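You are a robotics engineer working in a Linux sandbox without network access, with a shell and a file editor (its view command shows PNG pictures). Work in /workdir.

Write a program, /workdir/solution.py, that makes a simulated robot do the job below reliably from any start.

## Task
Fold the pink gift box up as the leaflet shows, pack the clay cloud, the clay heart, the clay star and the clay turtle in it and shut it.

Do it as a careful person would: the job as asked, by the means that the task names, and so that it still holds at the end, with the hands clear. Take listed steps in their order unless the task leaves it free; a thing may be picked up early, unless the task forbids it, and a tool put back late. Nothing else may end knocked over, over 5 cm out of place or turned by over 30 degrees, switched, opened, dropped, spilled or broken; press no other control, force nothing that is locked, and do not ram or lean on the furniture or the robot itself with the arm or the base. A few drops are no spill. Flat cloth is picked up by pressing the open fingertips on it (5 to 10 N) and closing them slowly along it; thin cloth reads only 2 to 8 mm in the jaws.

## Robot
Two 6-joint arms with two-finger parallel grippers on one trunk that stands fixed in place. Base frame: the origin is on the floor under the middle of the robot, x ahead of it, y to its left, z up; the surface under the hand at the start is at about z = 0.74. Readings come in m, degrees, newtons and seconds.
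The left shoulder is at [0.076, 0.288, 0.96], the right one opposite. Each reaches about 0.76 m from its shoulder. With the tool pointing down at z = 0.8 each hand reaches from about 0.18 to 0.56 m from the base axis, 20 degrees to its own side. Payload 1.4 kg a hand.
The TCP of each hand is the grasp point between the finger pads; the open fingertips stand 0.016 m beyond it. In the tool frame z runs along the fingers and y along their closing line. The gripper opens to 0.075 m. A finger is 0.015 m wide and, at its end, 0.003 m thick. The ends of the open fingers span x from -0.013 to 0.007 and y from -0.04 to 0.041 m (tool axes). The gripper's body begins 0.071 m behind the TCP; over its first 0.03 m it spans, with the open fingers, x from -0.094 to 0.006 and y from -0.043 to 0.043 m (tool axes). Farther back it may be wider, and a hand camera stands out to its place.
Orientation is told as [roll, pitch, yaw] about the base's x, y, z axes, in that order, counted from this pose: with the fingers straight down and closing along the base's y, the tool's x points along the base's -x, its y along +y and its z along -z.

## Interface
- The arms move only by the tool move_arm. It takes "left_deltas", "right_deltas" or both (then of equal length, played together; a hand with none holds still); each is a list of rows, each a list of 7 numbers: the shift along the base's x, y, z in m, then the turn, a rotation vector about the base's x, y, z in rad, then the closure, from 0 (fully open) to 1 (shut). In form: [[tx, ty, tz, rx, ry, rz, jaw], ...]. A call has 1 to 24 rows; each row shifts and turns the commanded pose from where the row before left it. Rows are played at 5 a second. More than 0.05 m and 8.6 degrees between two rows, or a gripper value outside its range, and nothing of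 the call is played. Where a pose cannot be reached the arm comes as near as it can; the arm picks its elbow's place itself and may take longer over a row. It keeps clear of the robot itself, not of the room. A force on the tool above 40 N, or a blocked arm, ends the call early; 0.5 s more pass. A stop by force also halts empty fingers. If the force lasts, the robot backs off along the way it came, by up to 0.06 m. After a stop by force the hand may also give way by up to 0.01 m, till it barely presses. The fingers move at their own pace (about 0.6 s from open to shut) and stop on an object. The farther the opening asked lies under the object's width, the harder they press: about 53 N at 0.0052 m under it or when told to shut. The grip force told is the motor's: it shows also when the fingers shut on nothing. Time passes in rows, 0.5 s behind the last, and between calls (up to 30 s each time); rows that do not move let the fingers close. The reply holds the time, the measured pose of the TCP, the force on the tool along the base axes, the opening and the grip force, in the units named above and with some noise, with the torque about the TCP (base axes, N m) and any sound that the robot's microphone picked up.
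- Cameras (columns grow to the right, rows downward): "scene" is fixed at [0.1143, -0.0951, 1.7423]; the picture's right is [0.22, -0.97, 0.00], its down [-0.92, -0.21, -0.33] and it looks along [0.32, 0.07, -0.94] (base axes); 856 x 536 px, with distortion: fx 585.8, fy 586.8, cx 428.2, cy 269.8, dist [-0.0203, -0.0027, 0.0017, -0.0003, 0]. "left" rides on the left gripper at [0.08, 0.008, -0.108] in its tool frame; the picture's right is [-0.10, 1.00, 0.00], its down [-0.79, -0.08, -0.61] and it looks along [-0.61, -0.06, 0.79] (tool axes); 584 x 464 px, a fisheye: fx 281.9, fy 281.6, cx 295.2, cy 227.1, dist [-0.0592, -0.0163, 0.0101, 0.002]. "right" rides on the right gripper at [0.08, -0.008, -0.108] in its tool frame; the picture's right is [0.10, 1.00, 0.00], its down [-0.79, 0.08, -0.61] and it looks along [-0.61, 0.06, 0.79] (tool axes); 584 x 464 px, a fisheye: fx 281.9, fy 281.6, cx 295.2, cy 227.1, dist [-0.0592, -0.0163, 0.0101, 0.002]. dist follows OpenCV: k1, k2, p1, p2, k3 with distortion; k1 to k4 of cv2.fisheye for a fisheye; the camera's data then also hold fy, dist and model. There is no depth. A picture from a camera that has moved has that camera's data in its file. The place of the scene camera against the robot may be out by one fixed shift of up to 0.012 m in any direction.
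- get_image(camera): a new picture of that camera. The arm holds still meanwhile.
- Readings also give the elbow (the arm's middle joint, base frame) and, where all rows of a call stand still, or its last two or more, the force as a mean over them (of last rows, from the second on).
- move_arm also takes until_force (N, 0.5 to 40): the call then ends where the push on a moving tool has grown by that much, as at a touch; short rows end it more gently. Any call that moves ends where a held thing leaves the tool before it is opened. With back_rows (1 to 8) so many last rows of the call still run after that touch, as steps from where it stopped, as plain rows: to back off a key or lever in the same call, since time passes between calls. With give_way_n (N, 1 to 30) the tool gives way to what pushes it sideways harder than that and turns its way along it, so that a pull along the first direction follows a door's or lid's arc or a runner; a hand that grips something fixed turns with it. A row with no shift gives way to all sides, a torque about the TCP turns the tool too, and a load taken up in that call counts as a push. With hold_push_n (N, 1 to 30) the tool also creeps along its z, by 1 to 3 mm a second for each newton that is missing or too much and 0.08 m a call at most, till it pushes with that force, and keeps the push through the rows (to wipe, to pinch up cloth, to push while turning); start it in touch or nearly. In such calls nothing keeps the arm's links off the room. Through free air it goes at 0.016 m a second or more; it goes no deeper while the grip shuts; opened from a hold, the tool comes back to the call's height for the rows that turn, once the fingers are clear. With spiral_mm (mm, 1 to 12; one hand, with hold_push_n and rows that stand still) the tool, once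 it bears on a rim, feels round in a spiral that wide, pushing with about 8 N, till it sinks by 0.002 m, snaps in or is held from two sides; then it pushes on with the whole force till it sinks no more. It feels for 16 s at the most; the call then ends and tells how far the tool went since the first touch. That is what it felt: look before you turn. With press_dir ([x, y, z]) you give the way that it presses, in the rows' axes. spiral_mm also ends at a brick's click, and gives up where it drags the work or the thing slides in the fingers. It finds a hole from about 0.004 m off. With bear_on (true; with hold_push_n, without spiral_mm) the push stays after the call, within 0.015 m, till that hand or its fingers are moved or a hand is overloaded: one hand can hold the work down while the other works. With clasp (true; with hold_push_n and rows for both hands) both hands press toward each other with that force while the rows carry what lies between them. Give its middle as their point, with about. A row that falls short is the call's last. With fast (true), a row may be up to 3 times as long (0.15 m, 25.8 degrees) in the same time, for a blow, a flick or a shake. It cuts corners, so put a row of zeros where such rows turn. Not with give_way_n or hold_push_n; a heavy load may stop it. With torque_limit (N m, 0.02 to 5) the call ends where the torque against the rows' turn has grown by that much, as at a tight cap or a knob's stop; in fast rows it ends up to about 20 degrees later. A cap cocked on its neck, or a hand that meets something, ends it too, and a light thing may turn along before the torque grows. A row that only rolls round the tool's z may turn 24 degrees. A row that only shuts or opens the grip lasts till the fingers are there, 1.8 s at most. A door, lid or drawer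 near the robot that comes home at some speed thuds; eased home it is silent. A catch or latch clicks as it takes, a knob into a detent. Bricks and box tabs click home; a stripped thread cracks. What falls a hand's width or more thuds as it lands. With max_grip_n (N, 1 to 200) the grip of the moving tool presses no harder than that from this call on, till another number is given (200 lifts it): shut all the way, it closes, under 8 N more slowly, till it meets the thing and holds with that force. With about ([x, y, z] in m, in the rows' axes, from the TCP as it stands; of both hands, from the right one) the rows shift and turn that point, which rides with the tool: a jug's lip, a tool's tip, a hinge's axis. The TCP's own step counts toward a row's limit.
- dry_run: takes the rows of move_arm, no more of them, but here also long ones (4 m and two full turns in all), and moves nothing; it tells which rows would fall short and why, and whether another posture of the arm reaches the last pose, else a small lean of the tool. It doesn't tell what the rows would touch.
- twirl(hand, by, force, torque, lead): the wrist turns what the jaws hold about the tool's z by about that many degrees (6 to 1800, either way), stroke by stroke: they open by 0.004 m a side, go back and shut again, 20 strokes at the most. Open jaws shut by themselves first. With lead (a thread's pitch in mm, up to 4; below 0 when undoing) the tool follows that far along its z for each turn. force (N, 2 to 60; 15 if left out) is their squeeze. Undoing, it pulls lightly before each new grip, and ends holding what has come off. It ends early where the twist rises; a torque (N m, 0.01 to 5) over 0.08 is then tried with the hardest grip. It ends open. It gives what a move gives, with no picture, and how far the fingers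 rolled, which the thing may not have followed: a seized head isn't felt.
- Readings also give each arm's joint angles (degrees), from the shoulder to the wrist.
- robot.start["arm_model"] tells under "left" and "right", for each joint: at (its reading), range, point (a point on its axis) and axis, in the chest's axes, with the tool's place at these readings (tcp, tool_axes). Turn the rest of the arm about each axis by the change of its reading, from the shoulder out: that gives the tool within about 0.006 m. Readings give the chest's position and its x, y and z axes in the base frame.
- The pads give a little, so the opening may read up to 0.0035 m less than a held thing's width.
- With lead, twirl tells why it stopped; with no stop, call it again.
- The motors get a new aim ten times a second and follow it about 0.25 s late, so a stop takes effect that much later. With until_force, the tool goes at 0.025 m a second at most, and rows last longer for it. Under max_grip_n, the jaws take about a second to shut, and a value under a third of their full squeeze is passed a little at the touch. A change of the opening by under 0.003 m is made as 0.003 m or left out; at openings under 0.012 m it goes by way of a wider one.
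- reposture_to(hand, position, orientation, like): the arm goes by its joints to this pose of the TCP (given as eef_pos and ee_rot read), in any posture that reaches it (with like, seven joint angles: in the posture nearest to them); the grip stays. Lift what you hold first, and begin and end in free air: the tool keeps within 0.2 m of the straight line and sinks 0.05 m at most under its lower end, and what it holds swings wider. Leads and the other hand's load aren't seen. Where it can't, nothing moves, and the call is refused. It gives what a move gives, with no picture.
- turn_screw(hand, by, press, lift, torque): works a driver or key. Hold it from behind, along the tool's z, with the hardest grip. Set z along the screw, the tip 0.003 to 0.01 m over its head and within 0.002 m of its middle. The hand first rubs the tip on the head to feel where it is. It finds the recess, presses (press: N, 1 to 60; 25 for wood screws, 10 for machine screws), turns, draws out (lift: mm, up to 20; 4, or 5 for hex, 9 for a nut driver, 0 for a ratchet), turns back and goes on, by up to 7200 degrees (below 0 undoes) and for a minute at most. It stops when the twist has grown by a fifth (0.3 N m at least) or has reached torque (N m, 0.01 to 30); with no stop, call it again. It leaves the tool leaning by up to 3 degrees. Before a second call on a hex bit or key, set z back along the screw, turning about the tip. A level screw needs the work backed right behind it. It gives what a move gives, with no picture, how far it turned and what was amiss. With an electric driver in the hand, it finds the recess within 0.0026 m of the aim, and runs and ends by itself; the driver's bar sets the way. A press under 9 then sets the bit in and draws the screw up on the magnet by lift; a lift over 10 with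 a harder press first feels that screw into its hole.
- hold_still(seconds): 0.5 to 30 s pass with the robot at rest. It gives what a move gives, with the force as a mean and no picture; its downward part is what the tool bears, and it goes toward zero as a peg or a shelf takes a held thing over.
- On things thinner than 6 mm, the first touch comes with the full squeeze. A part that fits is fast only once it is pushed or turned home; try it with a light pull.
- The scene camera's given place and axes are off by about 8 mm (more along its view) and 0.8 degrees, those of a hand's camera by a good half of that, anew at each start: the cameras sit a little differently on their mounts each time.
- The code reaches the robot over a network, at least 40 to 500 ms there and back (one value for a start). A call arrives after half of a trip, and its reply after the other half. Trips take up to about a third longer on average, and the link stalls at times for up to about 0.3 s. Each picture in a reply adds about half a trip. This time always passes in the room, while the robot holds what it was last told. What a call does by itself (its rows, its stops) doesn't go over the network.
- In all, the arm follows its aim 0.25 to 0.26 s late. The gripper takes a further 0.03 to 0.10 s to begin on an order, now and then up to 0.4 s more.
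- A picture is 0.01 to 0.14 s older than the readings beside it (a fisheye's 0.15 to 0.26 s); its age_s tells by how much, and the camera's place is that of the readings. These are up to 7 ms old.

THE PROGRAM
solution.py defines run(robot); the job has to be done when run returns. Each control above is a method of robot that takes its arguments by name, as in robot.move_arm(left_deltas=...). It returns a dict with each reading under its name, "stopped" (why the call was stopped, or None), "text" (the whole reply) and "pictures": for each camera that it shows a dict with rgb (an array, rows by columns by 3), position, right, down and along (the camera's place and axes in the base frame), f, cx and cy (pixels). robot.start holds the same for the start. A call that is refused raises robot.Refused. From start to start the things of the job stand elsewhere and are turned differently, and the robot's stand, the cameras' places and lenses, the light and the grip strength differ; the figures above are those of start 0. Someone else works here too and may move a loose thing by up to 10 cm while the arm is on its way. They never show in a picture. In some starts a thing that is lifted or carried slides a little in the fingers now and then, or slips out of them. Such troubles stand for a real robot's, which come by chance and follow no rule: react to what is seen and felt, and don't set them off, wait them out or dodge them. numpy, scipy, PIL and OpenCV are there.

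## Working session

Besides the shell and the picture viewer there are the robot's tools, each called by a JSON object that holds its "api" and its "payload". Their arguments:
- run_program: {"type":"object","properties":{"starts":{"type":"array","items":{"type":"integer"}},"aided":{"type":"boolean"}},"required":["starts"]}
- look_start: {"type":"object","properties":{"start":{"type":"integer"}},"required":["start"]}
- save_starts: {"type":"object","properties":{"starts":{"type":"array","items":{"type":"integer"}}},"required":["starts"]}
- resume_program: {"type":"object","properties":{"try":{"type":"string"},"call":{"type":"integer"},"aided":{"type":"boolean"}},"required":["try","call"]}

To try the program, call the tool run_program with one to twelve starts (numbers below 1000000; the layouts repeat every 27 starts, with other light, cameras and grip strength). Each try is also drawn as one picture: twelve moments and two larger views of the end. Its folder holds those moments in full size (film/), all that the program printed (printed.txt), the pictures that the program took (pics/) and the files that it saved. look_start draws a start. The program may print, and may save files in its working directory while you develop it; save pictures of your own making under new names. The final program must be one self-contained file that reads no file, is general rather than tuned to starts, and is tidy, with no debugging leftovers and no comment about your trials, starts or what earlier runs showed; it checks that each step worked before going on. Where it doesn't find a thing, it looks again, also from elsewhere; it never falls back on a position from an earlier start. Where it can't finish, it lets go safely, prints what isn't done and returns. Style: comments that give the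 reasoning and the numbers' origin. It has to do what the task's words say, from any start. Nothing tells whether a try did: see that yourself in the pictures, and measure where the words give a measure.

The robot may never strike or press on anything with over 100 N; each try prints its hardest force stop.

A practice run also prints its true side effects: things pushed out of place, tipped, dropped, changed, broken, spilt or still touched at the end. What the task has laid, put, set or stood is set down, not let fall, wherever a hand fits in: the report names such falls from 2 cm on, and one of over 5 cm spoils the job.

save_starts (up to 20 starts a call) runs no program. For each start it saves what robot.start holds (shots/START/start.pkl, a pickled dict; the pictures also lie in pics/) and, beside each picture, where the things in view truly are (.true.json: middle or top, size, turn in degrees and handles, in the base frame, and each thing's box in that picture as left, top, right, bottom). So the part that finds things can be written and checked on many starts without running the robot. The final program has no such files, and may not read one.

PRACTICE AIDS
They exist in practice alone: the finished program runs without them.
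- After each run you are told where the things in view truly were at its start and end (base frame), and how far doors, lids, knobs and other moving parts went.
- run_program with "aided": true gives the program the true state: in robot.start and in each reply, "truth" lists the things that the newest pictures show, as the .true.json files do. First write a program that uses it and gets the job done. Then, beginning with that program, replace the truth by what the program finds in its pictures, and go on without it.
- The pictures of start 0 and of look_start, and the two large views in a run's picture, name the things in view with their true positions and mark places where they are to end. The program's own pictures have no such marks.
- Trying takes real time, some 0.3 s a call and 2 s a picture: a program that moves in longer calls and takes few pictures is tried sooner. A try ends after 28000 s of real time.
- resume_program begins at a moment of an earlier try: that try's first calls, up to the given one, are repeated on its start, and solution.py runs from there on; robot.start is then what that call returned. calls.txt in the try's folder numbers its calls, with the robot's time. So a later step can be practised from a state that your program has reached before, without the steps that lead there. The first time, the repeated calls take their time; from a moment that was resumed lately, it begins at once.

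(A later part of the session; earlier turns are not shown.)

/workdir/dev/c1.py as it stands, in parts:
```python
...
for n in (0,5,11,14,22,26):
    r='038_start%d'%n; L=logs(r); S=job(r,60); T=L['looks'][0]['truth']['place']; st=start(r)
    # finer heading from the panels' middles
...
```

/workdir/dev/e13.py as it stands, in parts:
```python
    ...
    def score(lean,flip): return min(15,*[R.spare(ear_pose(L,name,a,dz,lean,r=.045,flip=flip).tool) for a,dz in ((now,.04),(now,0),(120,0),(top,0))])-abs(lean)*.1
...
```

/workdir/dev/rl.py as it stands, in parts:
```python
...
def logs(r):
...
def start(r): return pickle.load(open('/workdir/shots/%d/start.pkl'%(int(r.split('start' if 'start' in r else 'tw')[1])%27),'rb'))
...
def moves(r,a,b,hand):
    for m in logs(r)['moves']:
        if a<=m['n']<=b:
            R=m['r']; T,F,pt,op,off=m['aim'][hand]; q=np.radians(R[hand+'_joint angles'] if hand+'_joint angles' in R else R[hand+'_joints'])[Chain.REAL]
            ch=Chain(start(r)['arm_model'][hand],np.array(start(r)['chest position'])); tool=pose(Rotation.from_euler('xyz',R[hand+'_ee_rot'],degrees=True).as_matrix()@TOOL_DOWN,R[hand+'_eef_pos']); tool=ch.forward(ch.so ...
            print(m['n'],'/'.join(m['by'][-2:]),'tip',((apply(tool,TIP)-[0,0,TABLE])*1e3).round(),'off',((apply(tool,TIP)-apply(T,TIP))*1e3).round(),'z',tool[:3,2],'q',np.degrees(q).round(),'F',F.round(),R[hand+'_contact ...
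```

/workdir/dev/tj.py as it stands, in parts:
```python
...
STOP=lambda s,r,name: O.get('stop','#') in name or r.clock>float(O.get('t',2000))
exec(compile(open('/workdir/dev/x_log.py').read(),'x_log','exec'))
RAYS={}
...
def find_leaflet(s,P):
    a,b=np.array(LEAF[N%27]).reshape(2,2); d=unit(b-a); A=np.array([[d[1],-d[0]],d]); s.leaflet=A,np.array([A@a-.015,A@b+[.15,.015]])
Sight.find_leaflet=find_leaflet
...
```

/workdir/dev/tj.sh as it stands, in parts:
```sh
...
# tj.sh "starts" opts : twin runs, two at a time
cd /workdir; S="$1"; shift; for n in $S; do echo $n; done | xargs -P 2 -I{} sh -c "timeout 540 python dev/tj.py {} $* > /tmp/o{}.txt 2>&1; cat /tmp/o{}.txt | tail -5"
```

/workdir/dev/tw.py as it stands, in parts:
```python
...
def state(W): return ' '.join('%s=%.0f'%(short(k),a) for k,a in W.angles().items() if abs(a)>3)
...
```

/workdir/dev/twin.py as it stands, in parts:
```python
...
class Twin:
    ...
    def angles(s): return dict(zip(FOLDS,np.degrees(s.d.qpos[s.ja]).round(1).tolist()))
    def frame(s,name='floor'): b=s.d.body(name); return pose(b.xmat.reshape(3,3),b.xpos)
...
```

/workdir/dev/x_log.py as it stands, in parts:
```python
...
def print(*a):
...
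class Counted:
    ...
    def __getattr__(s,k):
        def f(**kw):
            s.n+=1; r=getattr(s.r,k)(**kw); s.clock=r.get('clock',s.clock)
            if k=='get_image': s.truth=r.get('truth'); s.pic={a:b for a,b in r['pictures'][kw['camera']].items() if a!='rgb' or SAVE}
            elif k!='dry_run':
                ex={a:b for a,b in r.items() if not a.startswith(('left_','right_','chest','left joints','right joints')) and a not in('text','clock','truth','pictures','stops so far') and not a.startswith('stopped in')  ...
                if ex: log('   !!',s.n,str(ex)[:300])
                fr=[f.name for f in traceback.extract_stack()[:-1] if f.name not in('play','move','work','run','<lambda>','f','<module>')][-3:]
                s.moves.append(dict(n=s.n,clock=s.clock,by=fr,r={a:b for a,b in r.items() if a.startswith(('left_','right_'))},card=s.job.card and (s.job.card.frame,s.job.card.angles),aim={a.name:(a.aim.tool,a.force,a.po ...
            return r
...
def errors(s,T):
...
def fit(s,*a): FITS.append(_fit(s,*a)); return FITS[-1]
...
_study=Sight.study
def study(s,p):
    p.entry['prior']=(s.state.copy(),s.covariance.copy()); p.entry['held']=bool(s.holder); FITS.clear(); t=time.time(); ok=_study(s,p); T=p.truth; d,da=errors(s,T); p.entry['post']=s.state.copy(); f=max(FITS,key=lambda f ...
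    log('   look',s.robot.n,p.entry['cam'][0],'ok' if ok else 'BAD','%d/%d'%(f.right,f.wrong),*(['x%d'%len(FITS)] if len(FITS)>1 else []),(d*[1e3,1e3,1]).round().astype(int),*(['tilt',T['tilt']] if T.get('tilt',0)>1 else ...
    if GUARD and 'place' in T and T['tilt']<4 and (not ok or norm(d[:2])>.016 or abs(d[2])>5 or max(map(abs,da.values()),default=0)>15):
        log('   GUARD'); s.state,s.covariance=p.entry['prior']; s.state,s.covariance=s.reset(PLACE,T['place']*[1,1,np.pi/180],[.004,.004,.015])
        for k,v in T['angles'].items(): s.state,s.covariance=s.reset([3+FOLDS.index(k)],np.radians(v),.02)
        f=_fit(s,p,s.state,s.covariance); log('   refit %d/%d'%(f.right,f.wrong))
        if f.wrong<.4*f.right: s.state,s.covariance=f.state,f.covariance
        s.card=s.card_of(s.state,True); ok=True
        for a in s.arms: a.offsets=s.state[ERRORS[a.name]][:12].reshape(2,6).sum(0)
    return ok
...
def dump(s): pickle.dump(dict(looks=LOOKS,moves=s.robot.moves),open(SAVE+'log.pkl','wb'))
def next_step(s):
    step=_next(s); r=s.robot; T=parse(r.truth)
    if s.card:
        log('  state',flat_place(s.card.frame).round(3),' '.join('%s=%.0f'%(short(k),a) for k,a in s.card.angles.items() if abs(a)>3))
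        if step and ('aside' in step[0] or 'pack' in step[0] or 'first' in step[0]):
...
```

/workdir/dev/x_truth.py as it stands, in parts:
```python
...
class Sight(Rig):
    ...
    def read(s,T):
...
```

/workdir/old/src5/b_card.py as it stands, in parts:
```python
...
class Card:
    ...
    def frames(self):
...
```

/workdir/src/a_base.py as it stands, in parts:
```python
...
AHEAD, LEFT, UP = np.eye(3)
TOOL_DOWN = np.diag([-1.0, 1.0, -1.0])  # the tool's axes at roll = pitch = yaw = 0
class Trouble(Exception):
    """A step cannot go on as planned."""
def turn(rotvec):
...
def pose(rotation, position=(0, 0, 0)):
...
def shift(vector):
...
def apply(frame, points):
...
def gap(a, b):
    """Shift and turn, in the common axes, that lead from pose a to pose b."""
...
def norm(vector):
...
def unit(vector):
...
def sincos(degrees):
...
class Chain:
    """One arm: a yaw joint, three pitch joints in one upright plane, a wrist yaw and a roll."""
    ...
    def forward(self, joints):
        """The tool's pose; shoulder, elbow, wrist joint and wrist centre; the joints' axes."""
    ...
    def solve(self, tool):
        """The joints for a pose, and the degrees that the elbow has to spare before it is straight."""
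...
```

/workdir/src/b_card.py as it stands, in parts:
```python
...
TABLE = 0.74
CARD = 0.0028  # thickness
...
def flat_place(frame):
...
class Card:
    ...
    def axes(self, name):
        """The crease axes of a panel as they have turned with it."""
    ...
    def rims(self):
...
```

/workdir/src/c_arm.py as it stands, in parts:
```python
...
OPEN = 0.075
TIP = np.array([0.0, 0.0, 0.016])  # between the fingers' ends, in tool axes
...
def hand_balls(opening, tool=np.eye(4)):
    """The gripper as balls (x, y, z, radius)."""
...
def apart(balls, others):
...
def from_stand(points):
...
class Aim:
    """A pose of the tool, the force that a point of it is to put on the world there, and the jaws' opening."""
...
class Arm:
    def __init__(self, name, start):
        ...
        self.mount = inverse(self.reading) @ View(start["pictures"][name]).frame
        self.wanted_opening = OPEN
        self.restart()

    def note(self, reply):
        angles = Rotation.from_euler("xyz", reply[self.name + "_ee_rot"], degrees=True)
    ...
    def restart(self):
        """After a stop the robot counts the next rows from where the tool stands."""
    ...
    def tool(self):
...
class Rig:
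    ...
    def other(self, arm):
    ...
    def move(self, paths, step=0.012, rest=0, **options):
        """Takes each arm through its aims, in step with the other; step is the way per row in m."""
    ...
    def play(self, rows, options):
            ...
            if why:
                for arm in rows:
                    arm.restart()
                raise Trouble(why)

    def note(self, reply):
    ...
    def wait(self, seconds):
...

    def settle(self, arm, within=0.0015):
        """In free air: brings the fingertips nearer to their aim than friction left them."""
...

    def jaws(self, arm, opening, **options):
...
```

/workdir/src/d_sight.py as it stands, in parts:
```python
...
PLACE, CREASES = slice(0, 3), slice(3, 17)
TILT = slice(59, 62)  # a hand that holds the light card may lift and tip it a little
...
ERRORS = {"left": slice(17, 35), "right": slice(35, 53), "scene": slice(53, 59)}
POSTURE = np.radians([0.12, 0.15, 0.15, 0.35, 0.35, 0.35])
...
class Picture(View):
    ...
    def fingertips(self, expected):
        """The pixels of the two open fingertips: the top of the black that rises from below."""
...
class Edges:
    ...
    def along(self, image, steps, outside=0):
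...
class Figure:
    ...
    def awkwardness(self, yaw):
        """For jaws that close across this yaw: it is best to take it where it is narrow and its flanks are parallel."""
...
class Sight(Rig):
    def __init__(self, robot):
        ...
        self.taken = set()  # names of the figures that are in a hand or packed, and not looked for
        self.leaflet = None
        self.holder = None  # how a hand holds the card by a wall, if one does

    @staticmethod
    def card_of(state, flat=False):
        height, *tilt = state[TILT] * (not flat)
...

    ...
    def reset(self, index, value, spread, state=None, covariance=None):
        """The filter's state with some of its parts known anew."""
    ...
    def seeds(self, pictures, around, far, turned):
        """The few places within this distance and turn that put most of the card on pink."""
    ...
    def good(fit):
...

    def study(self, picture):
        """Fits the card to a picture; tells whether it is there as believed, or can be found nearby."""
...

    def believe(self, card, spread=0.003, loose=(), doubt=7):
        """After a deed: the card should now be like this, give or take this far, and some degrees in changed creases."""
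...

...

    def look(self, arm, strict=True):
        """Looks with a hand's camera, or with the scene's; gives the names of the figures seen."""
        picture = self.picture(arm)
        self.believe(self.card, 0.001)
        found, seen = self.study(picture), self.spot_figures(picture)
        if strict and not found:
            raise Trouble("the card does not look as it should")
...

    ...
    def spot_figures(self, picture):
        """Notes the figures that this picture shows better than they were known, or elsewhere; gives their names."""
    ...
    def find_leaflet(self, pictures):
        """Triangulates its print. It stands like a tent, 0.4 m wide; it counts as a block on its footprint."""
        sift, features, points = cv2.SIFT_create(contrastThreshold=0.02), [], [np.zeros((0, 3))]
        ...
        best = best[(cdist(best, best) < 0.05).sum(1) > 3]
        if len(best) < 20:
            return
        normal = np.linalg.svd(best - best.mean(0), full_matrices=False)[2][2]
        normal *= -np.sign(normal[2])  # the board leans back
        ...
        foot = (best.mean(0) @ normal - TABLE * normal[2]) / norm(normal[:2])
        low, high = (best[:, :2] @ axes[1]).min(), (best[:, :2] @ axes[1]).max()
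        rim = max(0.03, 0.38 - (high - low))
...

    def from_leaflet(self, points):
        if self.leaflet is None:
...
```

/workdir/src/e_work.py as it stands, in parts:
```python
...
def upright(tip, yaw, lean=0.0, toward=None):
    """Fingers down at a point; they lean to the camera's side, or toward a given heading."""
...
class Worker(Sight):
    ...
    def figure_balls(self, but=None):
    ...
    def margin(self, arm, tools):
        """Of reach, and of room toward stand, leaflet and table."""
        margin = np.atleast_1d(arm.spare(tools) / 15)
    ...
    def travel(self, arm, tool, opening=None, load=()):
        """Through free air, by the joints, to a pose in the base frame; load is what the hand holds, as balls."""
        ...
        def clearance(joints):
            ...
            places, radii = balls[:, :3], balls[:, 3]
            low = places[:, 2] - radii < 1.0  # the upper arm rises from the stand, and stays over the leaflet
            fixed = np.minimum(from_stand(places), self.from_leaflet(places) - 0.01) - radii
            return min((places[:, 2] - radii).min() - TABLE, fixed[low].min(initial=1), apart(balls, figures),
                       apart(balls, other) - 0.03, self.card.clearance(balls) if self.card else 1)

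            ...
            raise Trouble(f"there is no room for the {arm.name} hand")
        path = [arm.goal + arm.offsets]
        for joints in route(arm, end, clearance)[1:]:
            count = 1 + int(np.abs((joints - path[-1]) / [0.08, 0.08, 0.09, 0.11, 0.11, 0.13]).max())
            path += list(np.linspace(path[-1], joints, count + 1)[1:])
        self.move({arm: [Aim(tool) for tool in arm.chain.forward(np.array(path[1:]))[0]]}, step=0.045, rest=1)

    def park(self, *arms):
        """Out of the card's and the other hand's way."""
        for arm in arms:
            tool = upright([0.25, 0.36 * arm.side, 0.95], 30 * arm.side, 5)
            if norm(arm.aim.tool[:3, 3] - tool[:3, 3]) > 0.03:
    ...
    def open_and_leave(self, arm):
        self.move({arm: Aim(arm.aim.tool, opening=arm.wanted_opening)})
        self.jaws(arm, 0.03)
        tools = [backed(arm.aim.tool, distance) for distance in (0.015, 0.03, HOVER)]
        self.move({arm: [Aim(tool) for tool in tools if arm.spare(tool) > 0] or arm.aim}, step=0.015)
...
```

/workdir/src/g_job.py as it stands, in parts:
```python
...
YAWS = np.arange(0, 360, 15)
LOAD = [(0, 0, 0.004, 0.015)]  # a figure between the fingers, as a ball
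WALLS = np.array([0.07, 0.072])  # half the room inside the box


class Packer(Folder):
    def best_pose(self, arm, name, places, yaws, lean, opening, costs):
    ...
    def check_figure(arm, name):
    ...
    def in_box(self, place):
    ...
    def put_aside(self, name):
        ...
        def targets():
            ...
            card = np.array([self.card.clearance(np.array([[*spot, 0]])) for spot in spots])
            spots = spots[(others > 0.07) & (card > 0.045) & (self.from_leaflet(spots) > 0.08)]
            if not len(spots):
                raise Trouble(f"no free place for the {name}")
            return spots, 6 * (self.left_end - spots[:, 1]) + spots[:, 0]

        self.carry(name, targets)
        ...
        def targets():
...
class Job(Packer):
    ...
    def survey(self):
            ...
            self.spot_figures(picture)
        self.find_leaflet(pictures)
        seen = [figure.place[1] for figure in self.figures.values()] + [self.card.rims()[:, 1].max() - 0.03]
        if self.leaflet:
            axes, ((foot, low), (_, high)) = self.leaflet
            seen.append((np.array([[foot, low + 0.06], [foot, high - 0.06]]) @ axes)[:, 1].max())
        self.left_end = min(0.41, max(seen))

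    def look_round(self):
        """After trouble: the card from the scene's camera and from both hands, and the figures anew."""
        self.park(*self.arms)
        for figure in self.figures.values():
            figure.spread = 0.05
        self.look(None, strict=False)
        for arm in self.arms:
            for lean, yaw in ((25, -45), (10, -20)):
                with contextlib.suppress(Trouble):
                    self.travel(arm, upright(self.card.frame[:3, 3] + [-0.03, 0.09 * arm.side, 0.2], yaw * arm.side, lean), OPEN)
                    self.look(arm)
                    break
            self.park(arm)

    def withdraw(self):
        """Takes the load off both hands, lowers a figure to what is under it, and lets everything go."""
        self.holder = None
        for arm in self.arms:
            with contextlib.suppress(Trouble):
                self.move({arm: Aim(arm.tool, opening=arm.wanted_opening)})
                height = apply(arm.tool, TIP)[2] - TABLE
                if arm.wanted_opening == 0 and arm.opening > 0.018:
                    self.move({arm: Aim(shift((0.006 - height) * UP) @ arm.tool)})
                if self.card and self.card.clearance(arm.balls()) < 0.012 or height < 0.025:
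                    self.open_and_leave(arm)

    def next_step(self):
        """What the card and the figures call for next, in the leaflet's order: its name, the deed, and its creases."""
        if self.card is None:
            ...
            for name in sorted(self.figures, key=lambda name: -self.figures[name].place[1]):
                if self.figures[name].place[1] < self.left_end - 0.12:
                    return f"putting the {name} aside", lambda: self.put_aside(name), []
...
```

```bash
cd /workdir; python3 - <<'E'
def edit(p,*pairs):
    s=open(p).read()
    for a,b in pairs:
        assert s.count(a)==1,(p,a,s.count(a)); s=s.replace(a,b)
    open(p,'w').write(s)
def between(p,a,b):
    s=open(p).read(); return s[s.index(a):s.index(b) if b else None]
open('dev/ed.py','w').write('''def edit(p,*pairs):
    p='/workdir/'+p; s=open(p).read()
    for a,b in pairs:
        if isinstance(a,tuple): i=s.index(a[0]); j=s.index(a[1],i) if a[1] else len(s); s=s[:i]+b+s[j:]; continue
        assert s.count(a)==1,(p,a,s.count(a)); s=s.replace(a,b)
    open(p,'w').write(s)
A,B,C,D,E,F,G=['src/%s.py'%n for n in ('a_base','b_card','c_arm','d_sight','e_work','f_steps','g_job')]
''')
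exec(open('dev/ed.py').read())
edit(C,('''        self.wanted_opening = OPEN
        self.restart()
''','''        self.wanted_opening = OPEN
        self.astray = False  # whether a stop has left the robot's own command unknown
        self.restart()
'''),
('''                for arm in rows:
                    arm.restart()
''','''                for arm in rows:
                    arm.restart()
                    arm.astray = True
'''),
('''    def settle(self, arm, within=0.0015):''','''    def find_command(self, arm):
        """In free air the tool is where it was sent, so a miss shows how far the robot's command is from ours."""
        self.wait(0.5)
        miss = gap(arm.chain.forward(arm.goal)[0], arm.reading)
        arm.command = pose(turn(miss[3:]) @ arm.command[:3, :3], arm.command[:3, 3] + miss[:3])
        arm.astray = False
        self.move({arm: arm.aim}, rest=1)

    def settle(self, arm, within=0.0015):'''))
edit(D,
('''        self.leaflet = None
        self.holder = None''','''        self.leaflet = None
        self.wall = 0.45  # the table's left end may stand at a wall; the left arm's foot needs this much room
        self.holder = None'''),
(('    def study(self, picture):','    def believe('),'''    def study(self, picture, far=0.12, turned=30):
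        """Fits the card to a picture; tells whether it is there as believed, or within this distance and turn."""
        if picture.arm:
            self.state, self.covariance = self.reset(picture.errors.start + np.arange(6, 12), 0, POSTURE)
        self.state, self.covariance = self.reset(TILT, 0, [0.005, 0.05, 0.05] if self.holder else 1e-4)
        best = self.fit_creases(picture, self.state, self.covariance)
        if not self.good(best):
            fits = [self.fit_creases(picture, *self.reset(PLACE, seed, [0.012, 0.012, 0.07]))
                    for seed in self.seeds([picture], flat_place(self.card.frame), far, turned)]
            best = max([fit for fit in fits if fit.right > 45] + [best], key=lambda fit: fit.score)
        if self.good(best):
            self.state, self.covariance = best.state, best.covariance
            self.card = self.card_of(self.state, flat=True)
        for arm in self.arms:
            arm.offsets = self.state[ERRORS[arm.name]][:12].reshape(2, 6).sum(0)
        return self.good(best)

    def fit_creases(self, picture, *prior):
        """Like fit, but a crease that is all but unknown is tried at several angles."""
        best = self.fit(picture, *prior)
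        for index in np.flatnonzero(np.diag(prior[1])[CREASES] > np.radians(20) ** 2) + CREASES.start:
            fits = [self.fit(picture, *self.reset([index], angle, 0.2, *prior))
                    for angle in np.radians(np.arange(0, 101, 20))]
            scores = [fit.score for fit in fits]
            if np.ptp(scores) > 12 and max(scores) > best.score:
                best = fits[np.argmax(scores)]
                prior = self.reset([index], best.state[index], 0.15, *prior)
        return best

'''),
('''    def look(self, arm, strict=True):
        """Looks with a hand's camera, or with the scene's; gives the names of the figures seen."""
        picture = self.picture(arm)
        self.believe(self.card, 0.001)
        found, seen = self.study(picture), self.spot_figures(picture)
''','''    def look(self, arm, strict=True, **search):
        """Looks with a hand's camera, or with the scene's; gives the names of the figures seen."""
        picture = self.picture(arm)
        self.believe(self.card, 0.001)
        found, seen = self.study(picture, **search), self.spot_figures(picture)
'''),
(('        low, high = (best[:, :2] @ axes[1]).min()',None),'''        along = best[:, :2] @ axes[1]
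        offsets = along - along[:, None]
        fitting = (offsets >= 0) & (offsets < 0.43)
        printed = fitting[fitting.sum(1).argmax()]
        low, high = along[printed].min(), along[printed].max()
        rim = max(0.015, 0.4 - (high - low))
        self.leaflet = axes, np.array([[foot - 0.005, low - rim], [foot + 0.17, high + rim]])
        return best[printed]

    def from_room(self, points):
        """How far these points are from the wall and from the leaflet, which is 0.29 m high."""
        if self.leaflet is None:
            beside = 0.52 - points[..., 0]  # till it is found, keep to the near half of the table
        else:
            axes, (low, high) = self.leaflet
            local = points[..., :2] @ axes.T
            beside = norm(np.maximum(np.maximum(low - local, local - high), 0))
        return np.minimum(np.maximum(beside, points[..., 2] - TABLE - 0.29), self.wall - points[..., 1])
'''),
('''        if len(best) < 20:
            return
''','''        if len(best) < 20:
            return best[:0]
'''),
('''"""Triangulates its print. It stands like a tent, 0.4 m wide; it counts as a block on its footprint."""''',
 '''"""Triangulates its print, and gives those points. It stands like a tent, 0.4 m wide; it counts as a block."""'''))
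s=open(E).read().replace('from_leaflet','from_room'); open(E,'w').write(s)
edit(E,('Of reach, and of room toward stand, leaflet and table.','Of reach, and of room toward stand, leaflet, wall and table.'),
('''            low = places[:, 2] - radii < 1.0  # the upper arm rises from the stand, and stays over the leaflet
            fixed = np.minimum(from_stand(places), self.from_room(places) - 0.01) - radii
            return min((places[:, 2] - radii).min() - TABLE, fixed[low].min(initial=1), apart(balls, figures),
''','''            stand = np.where(places[:, 2] - radii < 1.0, from_stand(places), 1)  # the upper arm rises from it
            fixed = np.min([places[:, 2] - TABLE, stand, self.from_room(places) - 0.005], 0) - radii
            return min(fixed.min(), apart(balls, figures),
'''),
('''step=0.045, rest=1)

    def park''','''step=0.045, rest=1)
        if arm.astray:
            self.find_command(arm)

    def park'''),
('upright([0.25, 0.36 * arm.side, 0.95], 30 * arm.side, 5)','upright([0.25, 0.32 * arm.side, 0.95], 10 * arm.side, 5)'),
('''        self.jaws(arm, 0.03)
''','''        self.jaws(arm, np.clip(arm.opening + 0.014, 0.03, OPEN))
'''))
edit(G,
(('class Packer(Folder):','    @staticmethod\n    def check_figure'),'''def grasps(places, yaws, lean):
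    """Poses that have the middle of the pads at a figure's flanks, and the fingers' lowest corner on the table."""
    sin, cos = sincos(yaws)
    behind = np.interp(lean, [0, 54], [0.011, -0.002]) * np.column_stack([cos, sin, 0 * sin])
    # From 50 degrees on the camera would lie lower than the fingertips.
    corners = (places - behind) * [1, 1, 0] + (TABLE + np.interp(lean, [49, 55], [0, 0.007])) * UP
    return upright(corners, yaws, lean) @ shift([-0.006, 0, 0])


class Packer(Folder):
    def best_pose(self, arm, name, tools, opening, costs):
        """Of these poses at the table, the best one, and its score."""
        margins = np.minimum(self.margin(arm, shift(0.01 * UP) @ tools), self.margin(arm, shift(0.06 * UP) @ tools) + 0.2)
        hand, figures, best = hand_balls(opening), self.figure_balls(name), (-np.inf, None)
        for index in np.argsort(np.where(margins > 0, costs - margins, np.inf))[:200]:
            if margins[index] <= 0 or margins[index] - costs[index] <= best[0]:
                break
            balls = arm.balls(arm.solve(tools[index])[0], hand)
            margin = min(margins[index], apart(balls, figures) / 0.008 + 0.5,
                         (self.from_room(balls[:, :3]) - balls[:, 3]).min() / 0.02,
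                         self.card.clearance(balls[balls[:, 2] - balls[:, 3] > TABLE + 0.012]) / 0.009)
            if margin > 0 and margin - costs[index] > best[0]:
                best = margin - costs[index], tools[index]
        return best

    def plan_carry(self, name, spots, costs, arms):
        """A hand, a grasp, and where it sets the figure down; it leans alike both times, so the figure lands flat."""
        figure, plans = self.figures[name], []
        awkward = np.array([figure.awkwardness(yaw) for yaw in YAWS])
        places, yaws = np.repeat(spots, len(YAWS[::2]), 0), np.tile(YAWS[::2], len(spots))
        for arm, (lean, short) in itertools.product(arms, REACHES):
            turns = np.abs((YAWS - np.degrees(np.arctan2(*-arm.tool[1::-1, 0])) + 180) % 360 - 180) / 900
            tools = grasps(figure.place - short * unit(figure.place - arm.chain.foot - figure.place[2] * UP), YAWS, lean)
            first, grasp = self.best_pose(arm, name, tools, 0.07,
                                          awkward + turns + self.fickle * self.chance.random(len(YAWS)))
            if grasp is not None:
                second, down = self.best_pose(arm, name, grasps(places, yaws, lean), 0.048,
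                                              np.repeat(costs, len(YAWS[::2])))
                if down is not None:
                    plans.append((first + second - lean / 50 - short / 0.01, arm, grasp, down))
        if not plans:
            raise Trouble(f"no way to carry the {name}")
        return max(plans, key=lambda plan: plan[0])[1:]

    def carry(self, name, targets):
        """Takes a figure to the best of the spots that targets() gives with their costs."""
        def over(tool):
            """The camera is to see the figure from above, also when the hand leans."""
            return shift(np.interp(tool[2, 2], [-1, -0.6], [0.05, 0.095]) * UP) @ tool

        arm, grasp, down = self.plan_carry(name, *targets(), self.arms)
        self.park(self.other(arm))
        for _ in range(4):
            self.travel(arm, over(grasp), 0.07)
            self.figures[name].spread = 0.05
            if name not in self.look(arm, strict=False):
                raise Trouble(f"the {name} is not where it was seen")
            arm, grasp, down = self.plan_carry(name, *targets(), [arm])
            if norm(gap(over(grasp), arm.tool) * [1, 1, 1, 0.03, 0.03, 0.03]) < 0.03:
                break
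        self.move({arm: Aim(shift(0.022 * UP) @ grasp)}, rest=1)
        self.settle(arm, 0.002)
        self.touch_down(arm, grasp)
        self.taken.add(name)
        try:
            self.jaws(arm, 0, max_grip_n=FIGURE_GRIP)
            self.wait(0.7)
            self.check_figure(arm, name)
            self.move({arm: Aim(shift(0.03 * UP) @ grasp)})
            self.check_figure(arm, name)
            inside = self.in_box(down[:3, 3])
            self.travel(arm, shift((0.07 if inside else 0.03) * UP) @ down, load=LOAD)
            self.check_figure(arm, name)
            self.settle(arm, 0.003)
            self.touch_down(arm, shift(CARD * inside * UP) @ down)
            self.jaws(arm, min(OPEN, arm.opening + 0.014))
        finally:
            self.taken.discard(name)
            self.figures[name].place[:2], self.figures[name].spread = apply(arm.tool, TIP)[:2], 0.05
        self.move({arm: [Aim(shift(0.025 * UP) @ down), Aim(over(down))]})
        self.look(arm, strict=False)

    def touch_down(self, arm, tool):
        """The figures are domes, and are held only at their very foot; so the fingertips feel for the table."""
        self.move({arm: [Aim(shift(0.008 * UP) @ tool), Aim(tool), Aim(tool, -3 * UP)]}, step=0.008, rest=2)
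        self.move({arm: Aim(shift(min(0, arm.tool[2, 3] - tool[2, 3]) * UP) @ tool)})

'''),
('''WALLS = np.array''','''# How far a hand may lean to get at a far figure, and how far short of its middle it may take it.
REACHES = [(lean, 0) for lean in (0, 12, 24, 33, 41, 48, 55)] + [(48, 0.006), (55, 0.006), (55, 0.012)]
FIGURE_GRIP = 12
WALLS = np.array'''),
('''(self.from_leaflet(spots) > 0.08)]''','''(self.from_room(spots) > 0.055)]'''),
('''            return spots, 6 * (self.left_end - spots[:, 1]) + spots[:, 0]
''','''            # Short of the left end, any place will do from which the left hand can take it on.
            onward = 4 * np.maximum(0, norm((spots - self.left.chain.foot)[:, :2]) - 0.42)
            return spots, np.minimum(6 * (self.left_end - spots[:, 1]), 1) + onward + spots[:, 0]
'''),
(('        self.find_leaflet(pictures)\n','    def next_step'),'''        seen = [figure.place[1] for figure in self.figures.values()] + [self.card.rims()[:, 1].max() - 0.03]
        room = max(max(seen) + 0.06, self.find_leaflet(pictures)[:, 1].max(initial=0))
        self.wall, self.left_end = max(self.wall, room), min(0.41, room - 0.06)

    def look_round(self):
        """After trouble: the card from the scene's camera and from both hands, and the figures anew."""
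        self.park(*self.arms)
        for figure in self.figures.values():
            figure.spread = 0.05
        self.look(None, strict=False, far=0.24, turned=177)
        for arm in self.arms:
            for lean, yaw in ((25, -45), (10, -20), (20, 0)):
                place = np.clip(self.card.frame[:3, 3] + [-0.03, 0.09 * arm.side, 0.2], [0.3, -0.25, 0], [0.46, 0.2, 1])
                with contextlib.suppress(Trouble):
                    self.travel(arm, upright(place, yaw * arm.side, lean), OPEN)
                    self.look(arm, far=0.24, turned=177)
                    break
            self.park(arm)

    def withdraw(self):
        """Takes the load off both hands, lowers the card or a figure to what is under it, and lets everything go."""
        holder, self.holder = self.holder, None
        for arm in sorted(self.arms, key=lambda arm: bool(holder) and arm is holder.arm):
            with contextlib.suppress(Trouble):
                self.move({arm: Aim(arm.tool, opening=arm.wanted_opening)})
                if holder and arm is holder.arm:
                    self.move({arm: Aim(self.card.frames[holder.wall] @ holder.grip)})
                elif arm.wanted_opening == 0 and arm.opening > 0.016:
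                    self.move({arm: Aim(shift((TABLE - apply(arm.tool, TIP)[2]) * UP) @ arm.tool)}, until_force=8)
            with contextlib.suppress(Trouble):
                if apply(arm.tool, TIP)[2] < TABLE + 0.07 or self.card and self.card.clearance(arm.balls()) < 0.012:
                    self.open_and_leave(arm)

'''),
('self.figures[name].place[1] < self.left_end - 0.12:','self.figures[name].place[1] < min(0.27, self.left_end - 0.1):'))
edit('dev/x_log.py',("def study(s,p):","def study(s,p,**k):"),("ok=_study(s,p);","ok=_study(s,p,**k);"),
("and a not in('text','clock','truth','pictures','stops so far') and not a.startswith('stopped in') and b}","and a not in('text','clock','truth','pictures','stops so far') and not a.startswith(('stopped in','head pan','hardest press')) and b}"))
edit('dev/tj.py',("s.leaflet=A,np.array([A@a-.015,A@b+[.15,.015]])","s.leaflet=A,np.array([A@a-.015,A@b+[.15,.015]]); return np.array([[*a,0],[*b,0]])"))
E
grep -n "stops so far" dev/x_log.py | cut -c1-100; grep -h '!!' runs/038_start*/log.txt | sed 's/!! [0-9]*//; s/[0-9.-]\+/N/g' | sort | uniq -c | sort -rn | head -8 | cut -c1-250; grep -n from_leaflet src/*.py dev/tj.py dev/x_log.py
```

```text
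28:                ex={a:b for a,b in r.items() if not a.startswith(('left_','right_','chest','left 
    345     {'stops so far': N}
    113     {'hardest press of base, trunk or arm so far': 'N N', 'stops so far': N}
     63     {'head pan, tilt': [N, N], 'stops so far': N}
     34     {'head pan, tilt': [N, N]}
      4     {'stopped': 'stopped in row N (left hand): the arm was blocked; the commanded pose is now the measured one', 'stops so far': N, 'stopped in row N (left hand)': 'the arm was blocked; the commanded pose is now the measured one'}
      2     {'stopped': 'stopped in row N (right hand): the held thing left the tool; the commanded pose is now the measured one', 'hardest press of base, trunk or arm so far': 'N N', 'stops so far': N, 'stopped in row N (right hand)': 'the held thin
      2     {'stopped': 'stopped in row N (left hand): the arm was blocked; the commanded pose is now the measured one', 'head pan, tilt': [N, N], 'stops so far': N, 'stopped in row N (left hand)': 'the arm was blocked; the commanded pose is now the 
      2     {'heard': 'thud', 'stops so far': N}
```

```bash
cd /workdir; grep -n "stopped" runs/038_start26/log.txt | cut -c1-60; python3 - <<'E' | awk '{print}' | cut -c1-200 | awk 'NR%1==0' | grep -v "picture/wait" | head -60
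exec(open('dev/rl.py').read())
moves('038_start26',95,180,'left')
E
```

```text
7:   !! 49 {'stopped': 'stopped in row 13 (left hand): the a
8:Trouble in putting the heart aside: stopped in row 13 (lef
13:   !! 53 {'stopped': 'stopped in row 4 (left hand): the a
96 put_aside/carry tip [250. 360. 198.] off [  0.  -1. -12.] z [ 0.07  0.01 -1.  ] q [-19. -11. 119.  64.  89.  11.] F [0. 0. 0.] [2.0, -0.9, 1.0] op 75.0 g 0.0
97 carry/settle tip [250. 360. 198.] off [  0.  -1. -12.] z [ 0.07  0.01 -1.  ] q [-19. -11. 119.  64.  89.  11.] F [0. 0. 0.] [2.1, 0.2, 0.2] op 75.0 g 0.1
98 carry/settle tip [250. 360. 198.] off [  0.  -1. -12.] z [ 0.07  0.01 -1.  ] q [-19. -11. 119.  64.  89.  11.] F [0. 0. 0.] [2.1, -1.0, 0.4] op 75.0 g 0.0
99 carry/jaws tip [250. 360. 198.] off [  0.  -1. -12.] z [ 0.07  0.01 -1.  ] q [-19. -11. 119.  64.  89.  11.] F [0. 0. 0.] [1.5, -0.8, 0.8] op 75.0 g 0.0
100 carry/wait tip [250. 360. 198.] off [  0.  -1. -12.] z [ 0.07  0.01 -1.  ] q [-19. -11. 119.  64.  89.  11.] F [0. 0. 0.] [2.7, -0.9, 0.7] op 75.0 g 0.1
101 put_aside/carry tip [250. 360. 198.] off [  0.  -1. -12.] z [ 0.07  0.01 -1.  ] q [-19. -11. 119.  64.  89.  11.] F [0. 0. 0.] [1.6, 0.4, 1.1] op 75.0 g 0.0
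102 carry/travel tip [249. 360. 198.] off [ -0.  -1. -12.] z [ 0.07  0.01 -1.  ] q [-19. -11. 119.  64.  89.  11.] F [0. 0. 0.] [2.8, -1.2, -0.1] op 75.0 g 0.0
103 carry/travel tip [249. 360. 198.] off [ -0.  -1. -12.] z [ 0.07  0.01 -1.  ] q [-19. -11. 119.  64.  89.  11.] F [0. 0. 0.] [1.5, -0.3, 1.0] op 75.0 g 0.1
104 put_aside/carry tip [249. 360. 198.] off [ -0.  -1. -12.] z [ 0.07  0.01 -1.  ] q [-19. -11. 119.  64.  89.  11.] F [0. 0. 0.] [2.2, -0.7, -0.2] op 75.0 g 0.0
105 carry/settle tip [249. 360. 198.] off [ -0.  -1. -12.] z [ 0.07  0.01 -1.  ] q [-19. -11. 119.  64.  89.  11.] F [0. 0. 0.] [0.9, -0.1, 1.1] op 75.0 g 0.0
106 carry/settle tip [249. 360. 198.] off [ -1.  -1. -12.] z [ 0.07  0.01 -1.  ] q [-19. -11. 119.  64.  89.  11.] F [0. 0. 0.] [1.9, -0.5, 0.5] op 75.0 g 0.0
107 carry/settle tip [249. 360. 198.] off [ -1.  -1. -12.] z [ 0.07  0.01 -1.  ] q [-19. -11. 119.  64.  89.  11.] F [0. 0. 0.] [1.3, -1.0, 0.0] op 75.0 g 0.0
108 carry/jaws tip [249. 360. 198.] off [ -1.  -1. -12.] z [ 0.07  0.01 -1.  ] q [-19. -11. 119.  64.  89.  11.] F [0. 0. 0.] [1.4, -1.1, 0.9] op 75.0 g 0.1
109 put_aside/carry tip [248. 360. 198.] off [ -1.  -1. -12.] z [ 0.07  0.01 -1.  ] q [-19. -11. 119.  64.  89.  11.] F [0. 0. 0.] [1.3, -0.3, 1.0] op 75.0 g 0.0
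112 carry/travel tip [248. 360. 198.] off [ -1.  -1. -12.] z [ 0.07  0.01 -1.  ] q [-19. -11. 119.  64.  89.  11.] F [0. 0. 0.] [0.0, -0.4, 0.4] op 75.0 g 0.1
113 carry/travel tip [248. 360. 198.] off [ -1.  -1. -12.] z [ 0.07  0.01 -1.  ] q [-19. -11. 120.  64.  89.  11.] F [0. 0. 0.] [1.3, 0.5, -0.2] op 75.0 g 0.1
116 put_aside/carry tip [248. 359. 198.] off [ -1.  -1. -12.] z [ 0.07  0.01 -1.  ] q [-19. -11. 120.  64.  89.  11.] F [0. 0. 0.] [1.1, -0.3, 0.8] op 75.0 g 0.1
117 carry/settle tip [248. 359. 198.] off [ -1.  -1. -12.] z [ 0.07  0.   -1.  ] q [-19. -11. 120.  64.  89.  11.] F [0. 0. 0.] [2.0, 0.3, 0.8] op 75.0 g 0.0
118 carry/settle tip [248. 359. 198.] off [ -1.  -1. -12.] z [ 0.07  0.   -1.  ] q [-19. -11. 120.  64.  88.  11.] F [0. 0. 0.] [0.3, -0.4, 0.2] op 75.0 g 0.0
119 carry/settle tip [248. 359. 198.] off [ -1.  -1. -12.] z [ 0.07  0.   -1.  ] q [-19. -11. 120.  64.  88.  11.] F [0. 0. 0.] [1.2, -0.4, 0.5] op 75.0 g 0.1
120 carry/jaws tip [248. 359. 197.] off [ -1.  -1. -13.] z [ 0.07  0.   -1.  ] q [-19. -11. 120.  64.  88.  11.] F [0. 0. 0.] [1.6, 0.1, 0.7] op 75.0 g 0.0
121 carry/wait tip [248. 359. 197.] off [ -1.  -1. -13.] z [ 0.07  0.   -1.  ] q [-19. -11. 120.  64.  88.  11.] F [0. 0. 0.] [1.8, 0.0, 0.3] op 75.0 g 0.0
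122 withdraw/withdraw tip [248. 356. 186.] off [  0.  -3. -11.] z [ 0.07 -0.04 -1.  ] q [-20. -10. 121.  62.  86.  10.] F [0. 0. 0.] [-1.8, -4.4, 0.4] op 74.7 g 0.1
123 withdraw/withdraw tip [248. 356. 186.] off [ -0.  -3. -12.] z [ 0.06 -0.04 -1.  ] q [-20.  -9. 121.  62.  86.  10.] F [0. 0. 0.] [0.1, -3.3, 1.5] op 74.7 g 0.0
124 withdraw/open_and_leave tip [248. 356. 186.] off [ -0.  -3. -12.] z [ 0.06 -0.04 -1.  ] q [-20.  -9. 121.  62.  86.  10.] F [0. 0. 0.] [0.3, -3.0, 2.2] op 74.7 g 0.0
125 open_and_leave/jaws tip [248. 356. 186.] off [ -0.  -3. -12.] z [ 0.06 -0.05 -1.  ] q [-20.  -9. 121.  62.  86.   9.] F [0. 0. 0.] [-0.5, -3.6, 1.7] op 75.0 g 0.1
126 withdraw/open_and_leave tip [248. 356. 185.] off [ -0.  -3. -12.] z [ 0.06 -0.05 -1.  ] q [-20.  -9. 121.  62.  86.   9.] F [0. 0. 0.] [-0.9, -1.9, 1.1] op 75.0 g 0.1
127 park/travel tip [248. 356. 185.] off [ -0.  -3. -12.] z [ 0.06 -0.05 -1.  ] q [-20.  -9. 121.  62.  86.   9.] F [0. 0. 0.] [-0.4, -3.2, 1.2] op 74.7 g 0.0
129 look_round/travel tip [318. -68. 183.] off [  4.   3. -17.] z [ 0.28 -0.29 -0.92] q [57. 26. 83. 44. 93. 11.] F [0. 0. 0.] [-1.1, 3.2, -1.8] op 75.0 g 0.1
132 park/travel tip [252. 360. 200.] off [  2.   0. -10.] z [ 0.07  0.01 -1.  ] q [-18. -10. 119.  64.  89.  10.] F [0. 0. 0.] [2.6, -1.0, 1.4] op 75.0 g 0.0
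133 look_round/travel tip [252. 360. 200.] off [  2.   0. -10.] z [ 0.07  0.01 -1.  ] q [-18. -10. 119.  64.  89.  11.] F [0. 0. 0.] [2.6, 0.2, 1.3] op 75.0 g 0.0
136 park/travel tip [251. 360. 200.] off [  1.  -0. -10.] z [ 0.07  0.01 -1.  ] q [-19. -10. 119.  64.  89.  11.] F [0. 0. 0.] [2.0, -0.7, 0.8] op 75.0 g 0.1
137 carry/travel tip [251. 360. 200.] off [  1.  -0. -10.] z [ 0.07  0.01 -1.  ] q [-19. -10. 119.  64.  89.  11.] F [0. 0. 0.] [1.3, -1.0, 0.8] op 75.0 g 0.0
140 put_aside/carry tip [251. 360. 199.] off [  1.  -0. -11.] z [ 0.07  0.01 -1.  ] q [-19. -10. 119.  64.  89.  11.] F [0. 0. 0.] [2.1, -0.4, 2.0] op 75.0 g 0.1
141 carry/jaws tip [251. 359. 199.] off [  1.  -1. -11.] z [ 0.07  0.   -1.  ] q [-19. -10. 119.  64.  89.  11.] F [0. 0. 0.] [1.5, -0.1, 0.2] op 75.0 g 0.0
142 carry/wait tip [251. 359. 199.] off [  1.  -1. -11.] z [ 0.07  0.   -1.  ] q [-19. -10. 119.  64.  89.  11.] F [0. 0. 0.] [1.8, -0.9, 2.0] op 75.0 g 0.0
143 put_aside/carry tip [250. 359. 199.] off [  1.  -1. -11.] z [ 0.07  0.   -1.  ] q [-19. -10. 119.  64.  89.  11.] F [0. 0. 0.] [2.0, -0.3, 0.6] op 75.0 g 0.0
144 carry/travel tip [250. 359. 199.] off [  1.  -1. -11.] z [ 0.07  0.   -1.  ] q [-19. -10. 119.  64.  89.  11.] F [0. 0. 0.] [2.2, -0.7, 1.1] op 75.0 g 0.0
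145 put_aside/carry tip [250. 359. 199.] off [  0.  -1. -11.] z [ 0.07  0.   -1.  ] q [-19. -10. 119.  64.  89.  11.] F [0. 0. 0.] [1.4, -0.4, 1.0] op 75.0 g 0.2
146 carry/settle tip [250. 359. 199.] off [  0.  -1. -11.] z [ 0.07  0.   -1.  ] q [-19. -10. 119.  64.  89.  11.] F [0. 0. 0.] [2.1, -0.4, 1.0] op 75.0 g 0.1
147 carry/settle tip [250. 359. 199.] off [  0.  -1. -11.] z [ 0.07  0.   -1.  ] q [-19. -10. 119.  64.  89.  11.] F [0. 0. 0.] [1.3, -0.4, 0.6] op 75.0 g 0.1
148 carry/settle tip [250. 359. 199.] off [  0.  -1. -11.] z [ 0.07  0.   -1.  ] q [-19. -10. 119.  64.  88.  11.] F [0. 0. 0.] [1.7, -1.0, 0.6] op 75.0 g 0.1
149 carry/jaws tip [250. 359. 199.] off [  0.  -1. -10.] z [ 0.07  0.   -1.  ] q [-19. -11. 119.  64.  88.  11.] F [0. 0. 0.] [1.4, -0.5, 1.5] op 75.0 g 0.2
150 put_aside/carry tip [250. 359. 199.] off [ -0.  -1. -10.] z [ 0.07  0.   -1.  ] q [-19. -11. 119.  64.  88.  11.] F [0. 0. 0.] [2.2, -0.2, 0.4] op 75.0 g 0.0
153 park/travel tip [249. 359. 199.] off [ -0.  -1. -11.] z [ 0.07  0.   -1.  ] q [-19. -11. 119.  64.  88.  11.] F [0. 0. 0.] [1.1, 0.9, 0.8] op 75.0 g 0.1
154 park/travel tip [249. 359. 199.] off [ -0.  -1. -11.] z [ 0.07  0.   -1.  ] q [-19. -11. 119.  64.  88.  11.] F [0. 0. 0.] [1.9, -0.3, 0.6] op 75.0 g 0.2
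155 carry/travel tip [260. 227.  45.] off [-5.  0. -8.] z [-0.02 -0.03 -1.  ] q [  8.   5. 144.  28.  88.  83.] F [0. 0. 0.] [1.2, 0.5, 1.2] op 69.1 g 0.0
158 put_aside/carry tip [252. 219.   1.] off [-7.  2. -3.] z [ 0.02  0.18 -0.98] q [ 22.  13. 148.  17. 100.  96.] F [0. 0. 0.] [-3.8, 3.9, 17.8] op 68.5 g 0.0
159 carry/settle tip [252. 219.   2.] off [-7.  2. -2.] z [ 0.03  0.2  -0.98] q [ 23.  13. 148.  18. 101.  97.] F [0. 0. 0.] [-3.9, 3.5, 5.8] op 68.8 g 0.0
160 carry/settle tip [273. 210.   5.] off [13. -7.  0.] z [ 0.09  0.18 -0.98] q [ 23.  13. 147.  15. 102.  98.] F [0. 0. 0.] [0.4, 0.1, -0.7] op 69.1 g 0.0
161 carry/settle tip [264. 215.   3.] off [ 4. -2. -1.] z [ 0.07  0.19 -0.98] q [ 23.  13. 148.  16. 102.  98.] F [0. 0. 0.] [4.0, -2.6, 0.5] op 68.8 g 0.0
162 carry/jaws tip [258. 220.   2.] off [-2.  3. -2.] z [ 0.05  0.21 -0.98] q [ 23.  13. 148.  17. 102.  97.] F [0. 0. 0.] [-0.5, -0.4, 1.1] op 38.1 g 6.1
163 carry/wait tip [258. 220.   2.] off [-2.  3. -2.] z [ 0.05  0.21 -0.98] q [ 23.  13. 148.  17. 102.  97.] F [0. 0. 0.] [-1.1, 0.6, 1.2] op 38.1 g 5.6
164 put_aside/carry tip [259. 220.  31.] off [-0.  3. -3.] z [ 0.05  0.21 -0.98] q [ 22.   6. 146.  26. 102.  97.] F [0. 0. 0.] [-0.2, 0.5, -2.1] op 38.1 g 6.4
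165 carry/travel tip [262. 377.  32.] off [ -3. -13.  -2.] z [-0.    0.16 -0.99] q [-22.   6. 146.  21.  98.  67.] F [0. 0. 0.] [1.7, -11.1, 7.5] op 37.8 g 6.1
166 put_aside/carry tip [261. 376.   2.] off [ -4. -14.  -2.] z [-0.    0.16 -0.99] q [-23.  13. 148.  12.  98.  66.] F [0. 0. 0.] [1.5, -7.2, 5.4] op 37.8 g 5.5
167 carry/settle tip [261. 376.   2.] off [ -4. -14.  -2.] z [-0.01  0.15 -0.99] q [-23.  14. 148.  12.  98.  66.] F [0. 0. 0.] [-2.2, -10.8, 0.7] op 38.1 g 5.7
168 carry/settle tip [261. 376.   3.] off [ -4. -14.  -1.] z [-0.01  0.15 -0.99] q [-23.  14. 147.  13.  98.  66.] F [0. 0. 0.] [-0.5, -11.4, -2.4] op 38.1 g 5.7
169 carry/settle tip [261. 376.   4.] off [ -4. -14.  -1.] z [-0.01  0.14 -0.99] q [-23.  14. 147.  13.  98.  66.] F [0. 0. 0.] [0.6, -12.6, -2.7] op 38.1 g 6.1
170 carry/jaws tip [269. 375.   5.] off [  4. -15.   1.] z [ 0.02  0.13 -0.99] q [-23.  13. 147.  12.  96.  66.] F [0. 0. 0.] [1.4, -12.9, -1.9] op 51.8 g 0.1
```

```bash
cd /workdir; python3 - <<'E'
exec(open('dev/ed.py').read())
edit(C,('''        self.astray = False  # whether a stop has left the robot's own command unknown
''',''),('''                    arm.astray = True
''',''),(('    def find_command','    def settle('),''))
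edit(E,('''        if arm.astray:
            self.find_command(arm)
''',''),('''        path = [arm.goal + arm.offsets]
''','''        path, arm.trim = [arm.goal + arm.offsets], np.zeros(6)
'''))
exec(open('dev/rl.py').read())
for n in (0,5,11,14,22,26):
    r='038_start%d'%n; st=start(r); M=logs(r)['moves']
    for h in ('left','right'):
        ch=Chain(st['arm_model'][h],np.array(st['chest position'])); out=[]
        for m,nx in zip(M,M[1:]):
            if m['n']<45 and m['by'][-1]=='wait':
                R=m['r']; T,F,pt,op,off=m['aim'][h]; tool=pose(Rotation.from_euler('xyz',R[h+'_ee_rot'],degrees=True).as_matrix()@TOOL_DOWN,R[h+'_eef_pos'])
                out.append(np.r_[(apply(tool,TIP)-apply(T,TIP))*1e3,np.degrees(ch.solve(tool)[0]-ch.solve(T)[0])])
        out=np.array(out); out=out[:6] if h=='left' else out[6:]; print(n,h,'mean',out.mean(0).round(1),'max',np.abs(out).max(0).round(1))
E
```

```text
0 left mean [-1.4  0.2  0.  -0.  -0.3  0.2  0.1  0.  -0.1] max [3.6 1.3 1.9 0.2 0.5 0.8 0.4 0.4 0.2]
0 right mean [ 1.1 -0.5 -0.1  0.1 -0.1  0.1 -0.3 -0.1 -0.5] max [11.9  2.1  1.   1.3  0.4  0.5  2.7  0.4  4. ]
5 left mean [-0.4  1.1  0.4  0.2 -0.2  0.2  0.   0.1  0.1] max [2.5 3.5 3.7 0.5 0.8 0.9 0.6 0.3 0.4]
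5 right mean [-0.7  0.5  0.3 -0.   0.  -0.   0.2 -0.2  0.1] max [2.1 4.9 1.8 0.3 0.9 0.9 1.7 0.7 1.5]
11 left mean [-1.   0.4 -0.   0.  -0.2  0.2  0.1  0.1  0.1] max [1.8 1.6 1.6 0.2 0.3 0.4 0.3 0.3 0.3]
11 right mean [-1.8  0.3 -0.3  0.2 -0.2  0.4  0.1  0.1 -0.5] max [10.   4.8  2.6  1.3  0.8  1.   1.7  0.5  2.5]
14 left mean [-0.1  0.4 -0.3  0.1 -0.1  0.1 -0.1  0.   0.1] max [2.1 2.2 1.9 0.3 0.3 0.5 0.3 0.3 0.3]
14 right mean [-1.1 -1.7  0.3 -0.2  0.  -0.   0.1  0.2 -0.2] max [ 2.4 10.4  2.4  1.9  1.1  1.3  1.1  0.8  2.3]
22 left mean [-0.9  0.2 -0.  -0.  -0.1  0.2  0.  -0.  -0.1] max [1.5 0.9 1.4 0.2 0.6 0.7 0.4 0.4 0.2]
22 right mean [ 0.5 -0.1  0.  -0.1 -0.1  0.1 -0.1 -0.3  0. ] max [7.2 3.3 2.3 0.6 0.3 0.4 1.2 2.2 0.7]
26 left mean [-0.6  0.5  0.1  0.1 -0.2  0.2 -0.   0.   0.1] max [1.3 2.  1.1 0.2 0.5 0.6 0.3 0.3 0.3]
26 right mean [-1.4 -0.2 -0.4 -0.   0.1 -0.   0.2  0.2  0. ] max [5.3 4.3 2.3 1.  1.  0.3 1.  0.6 0.6]
```

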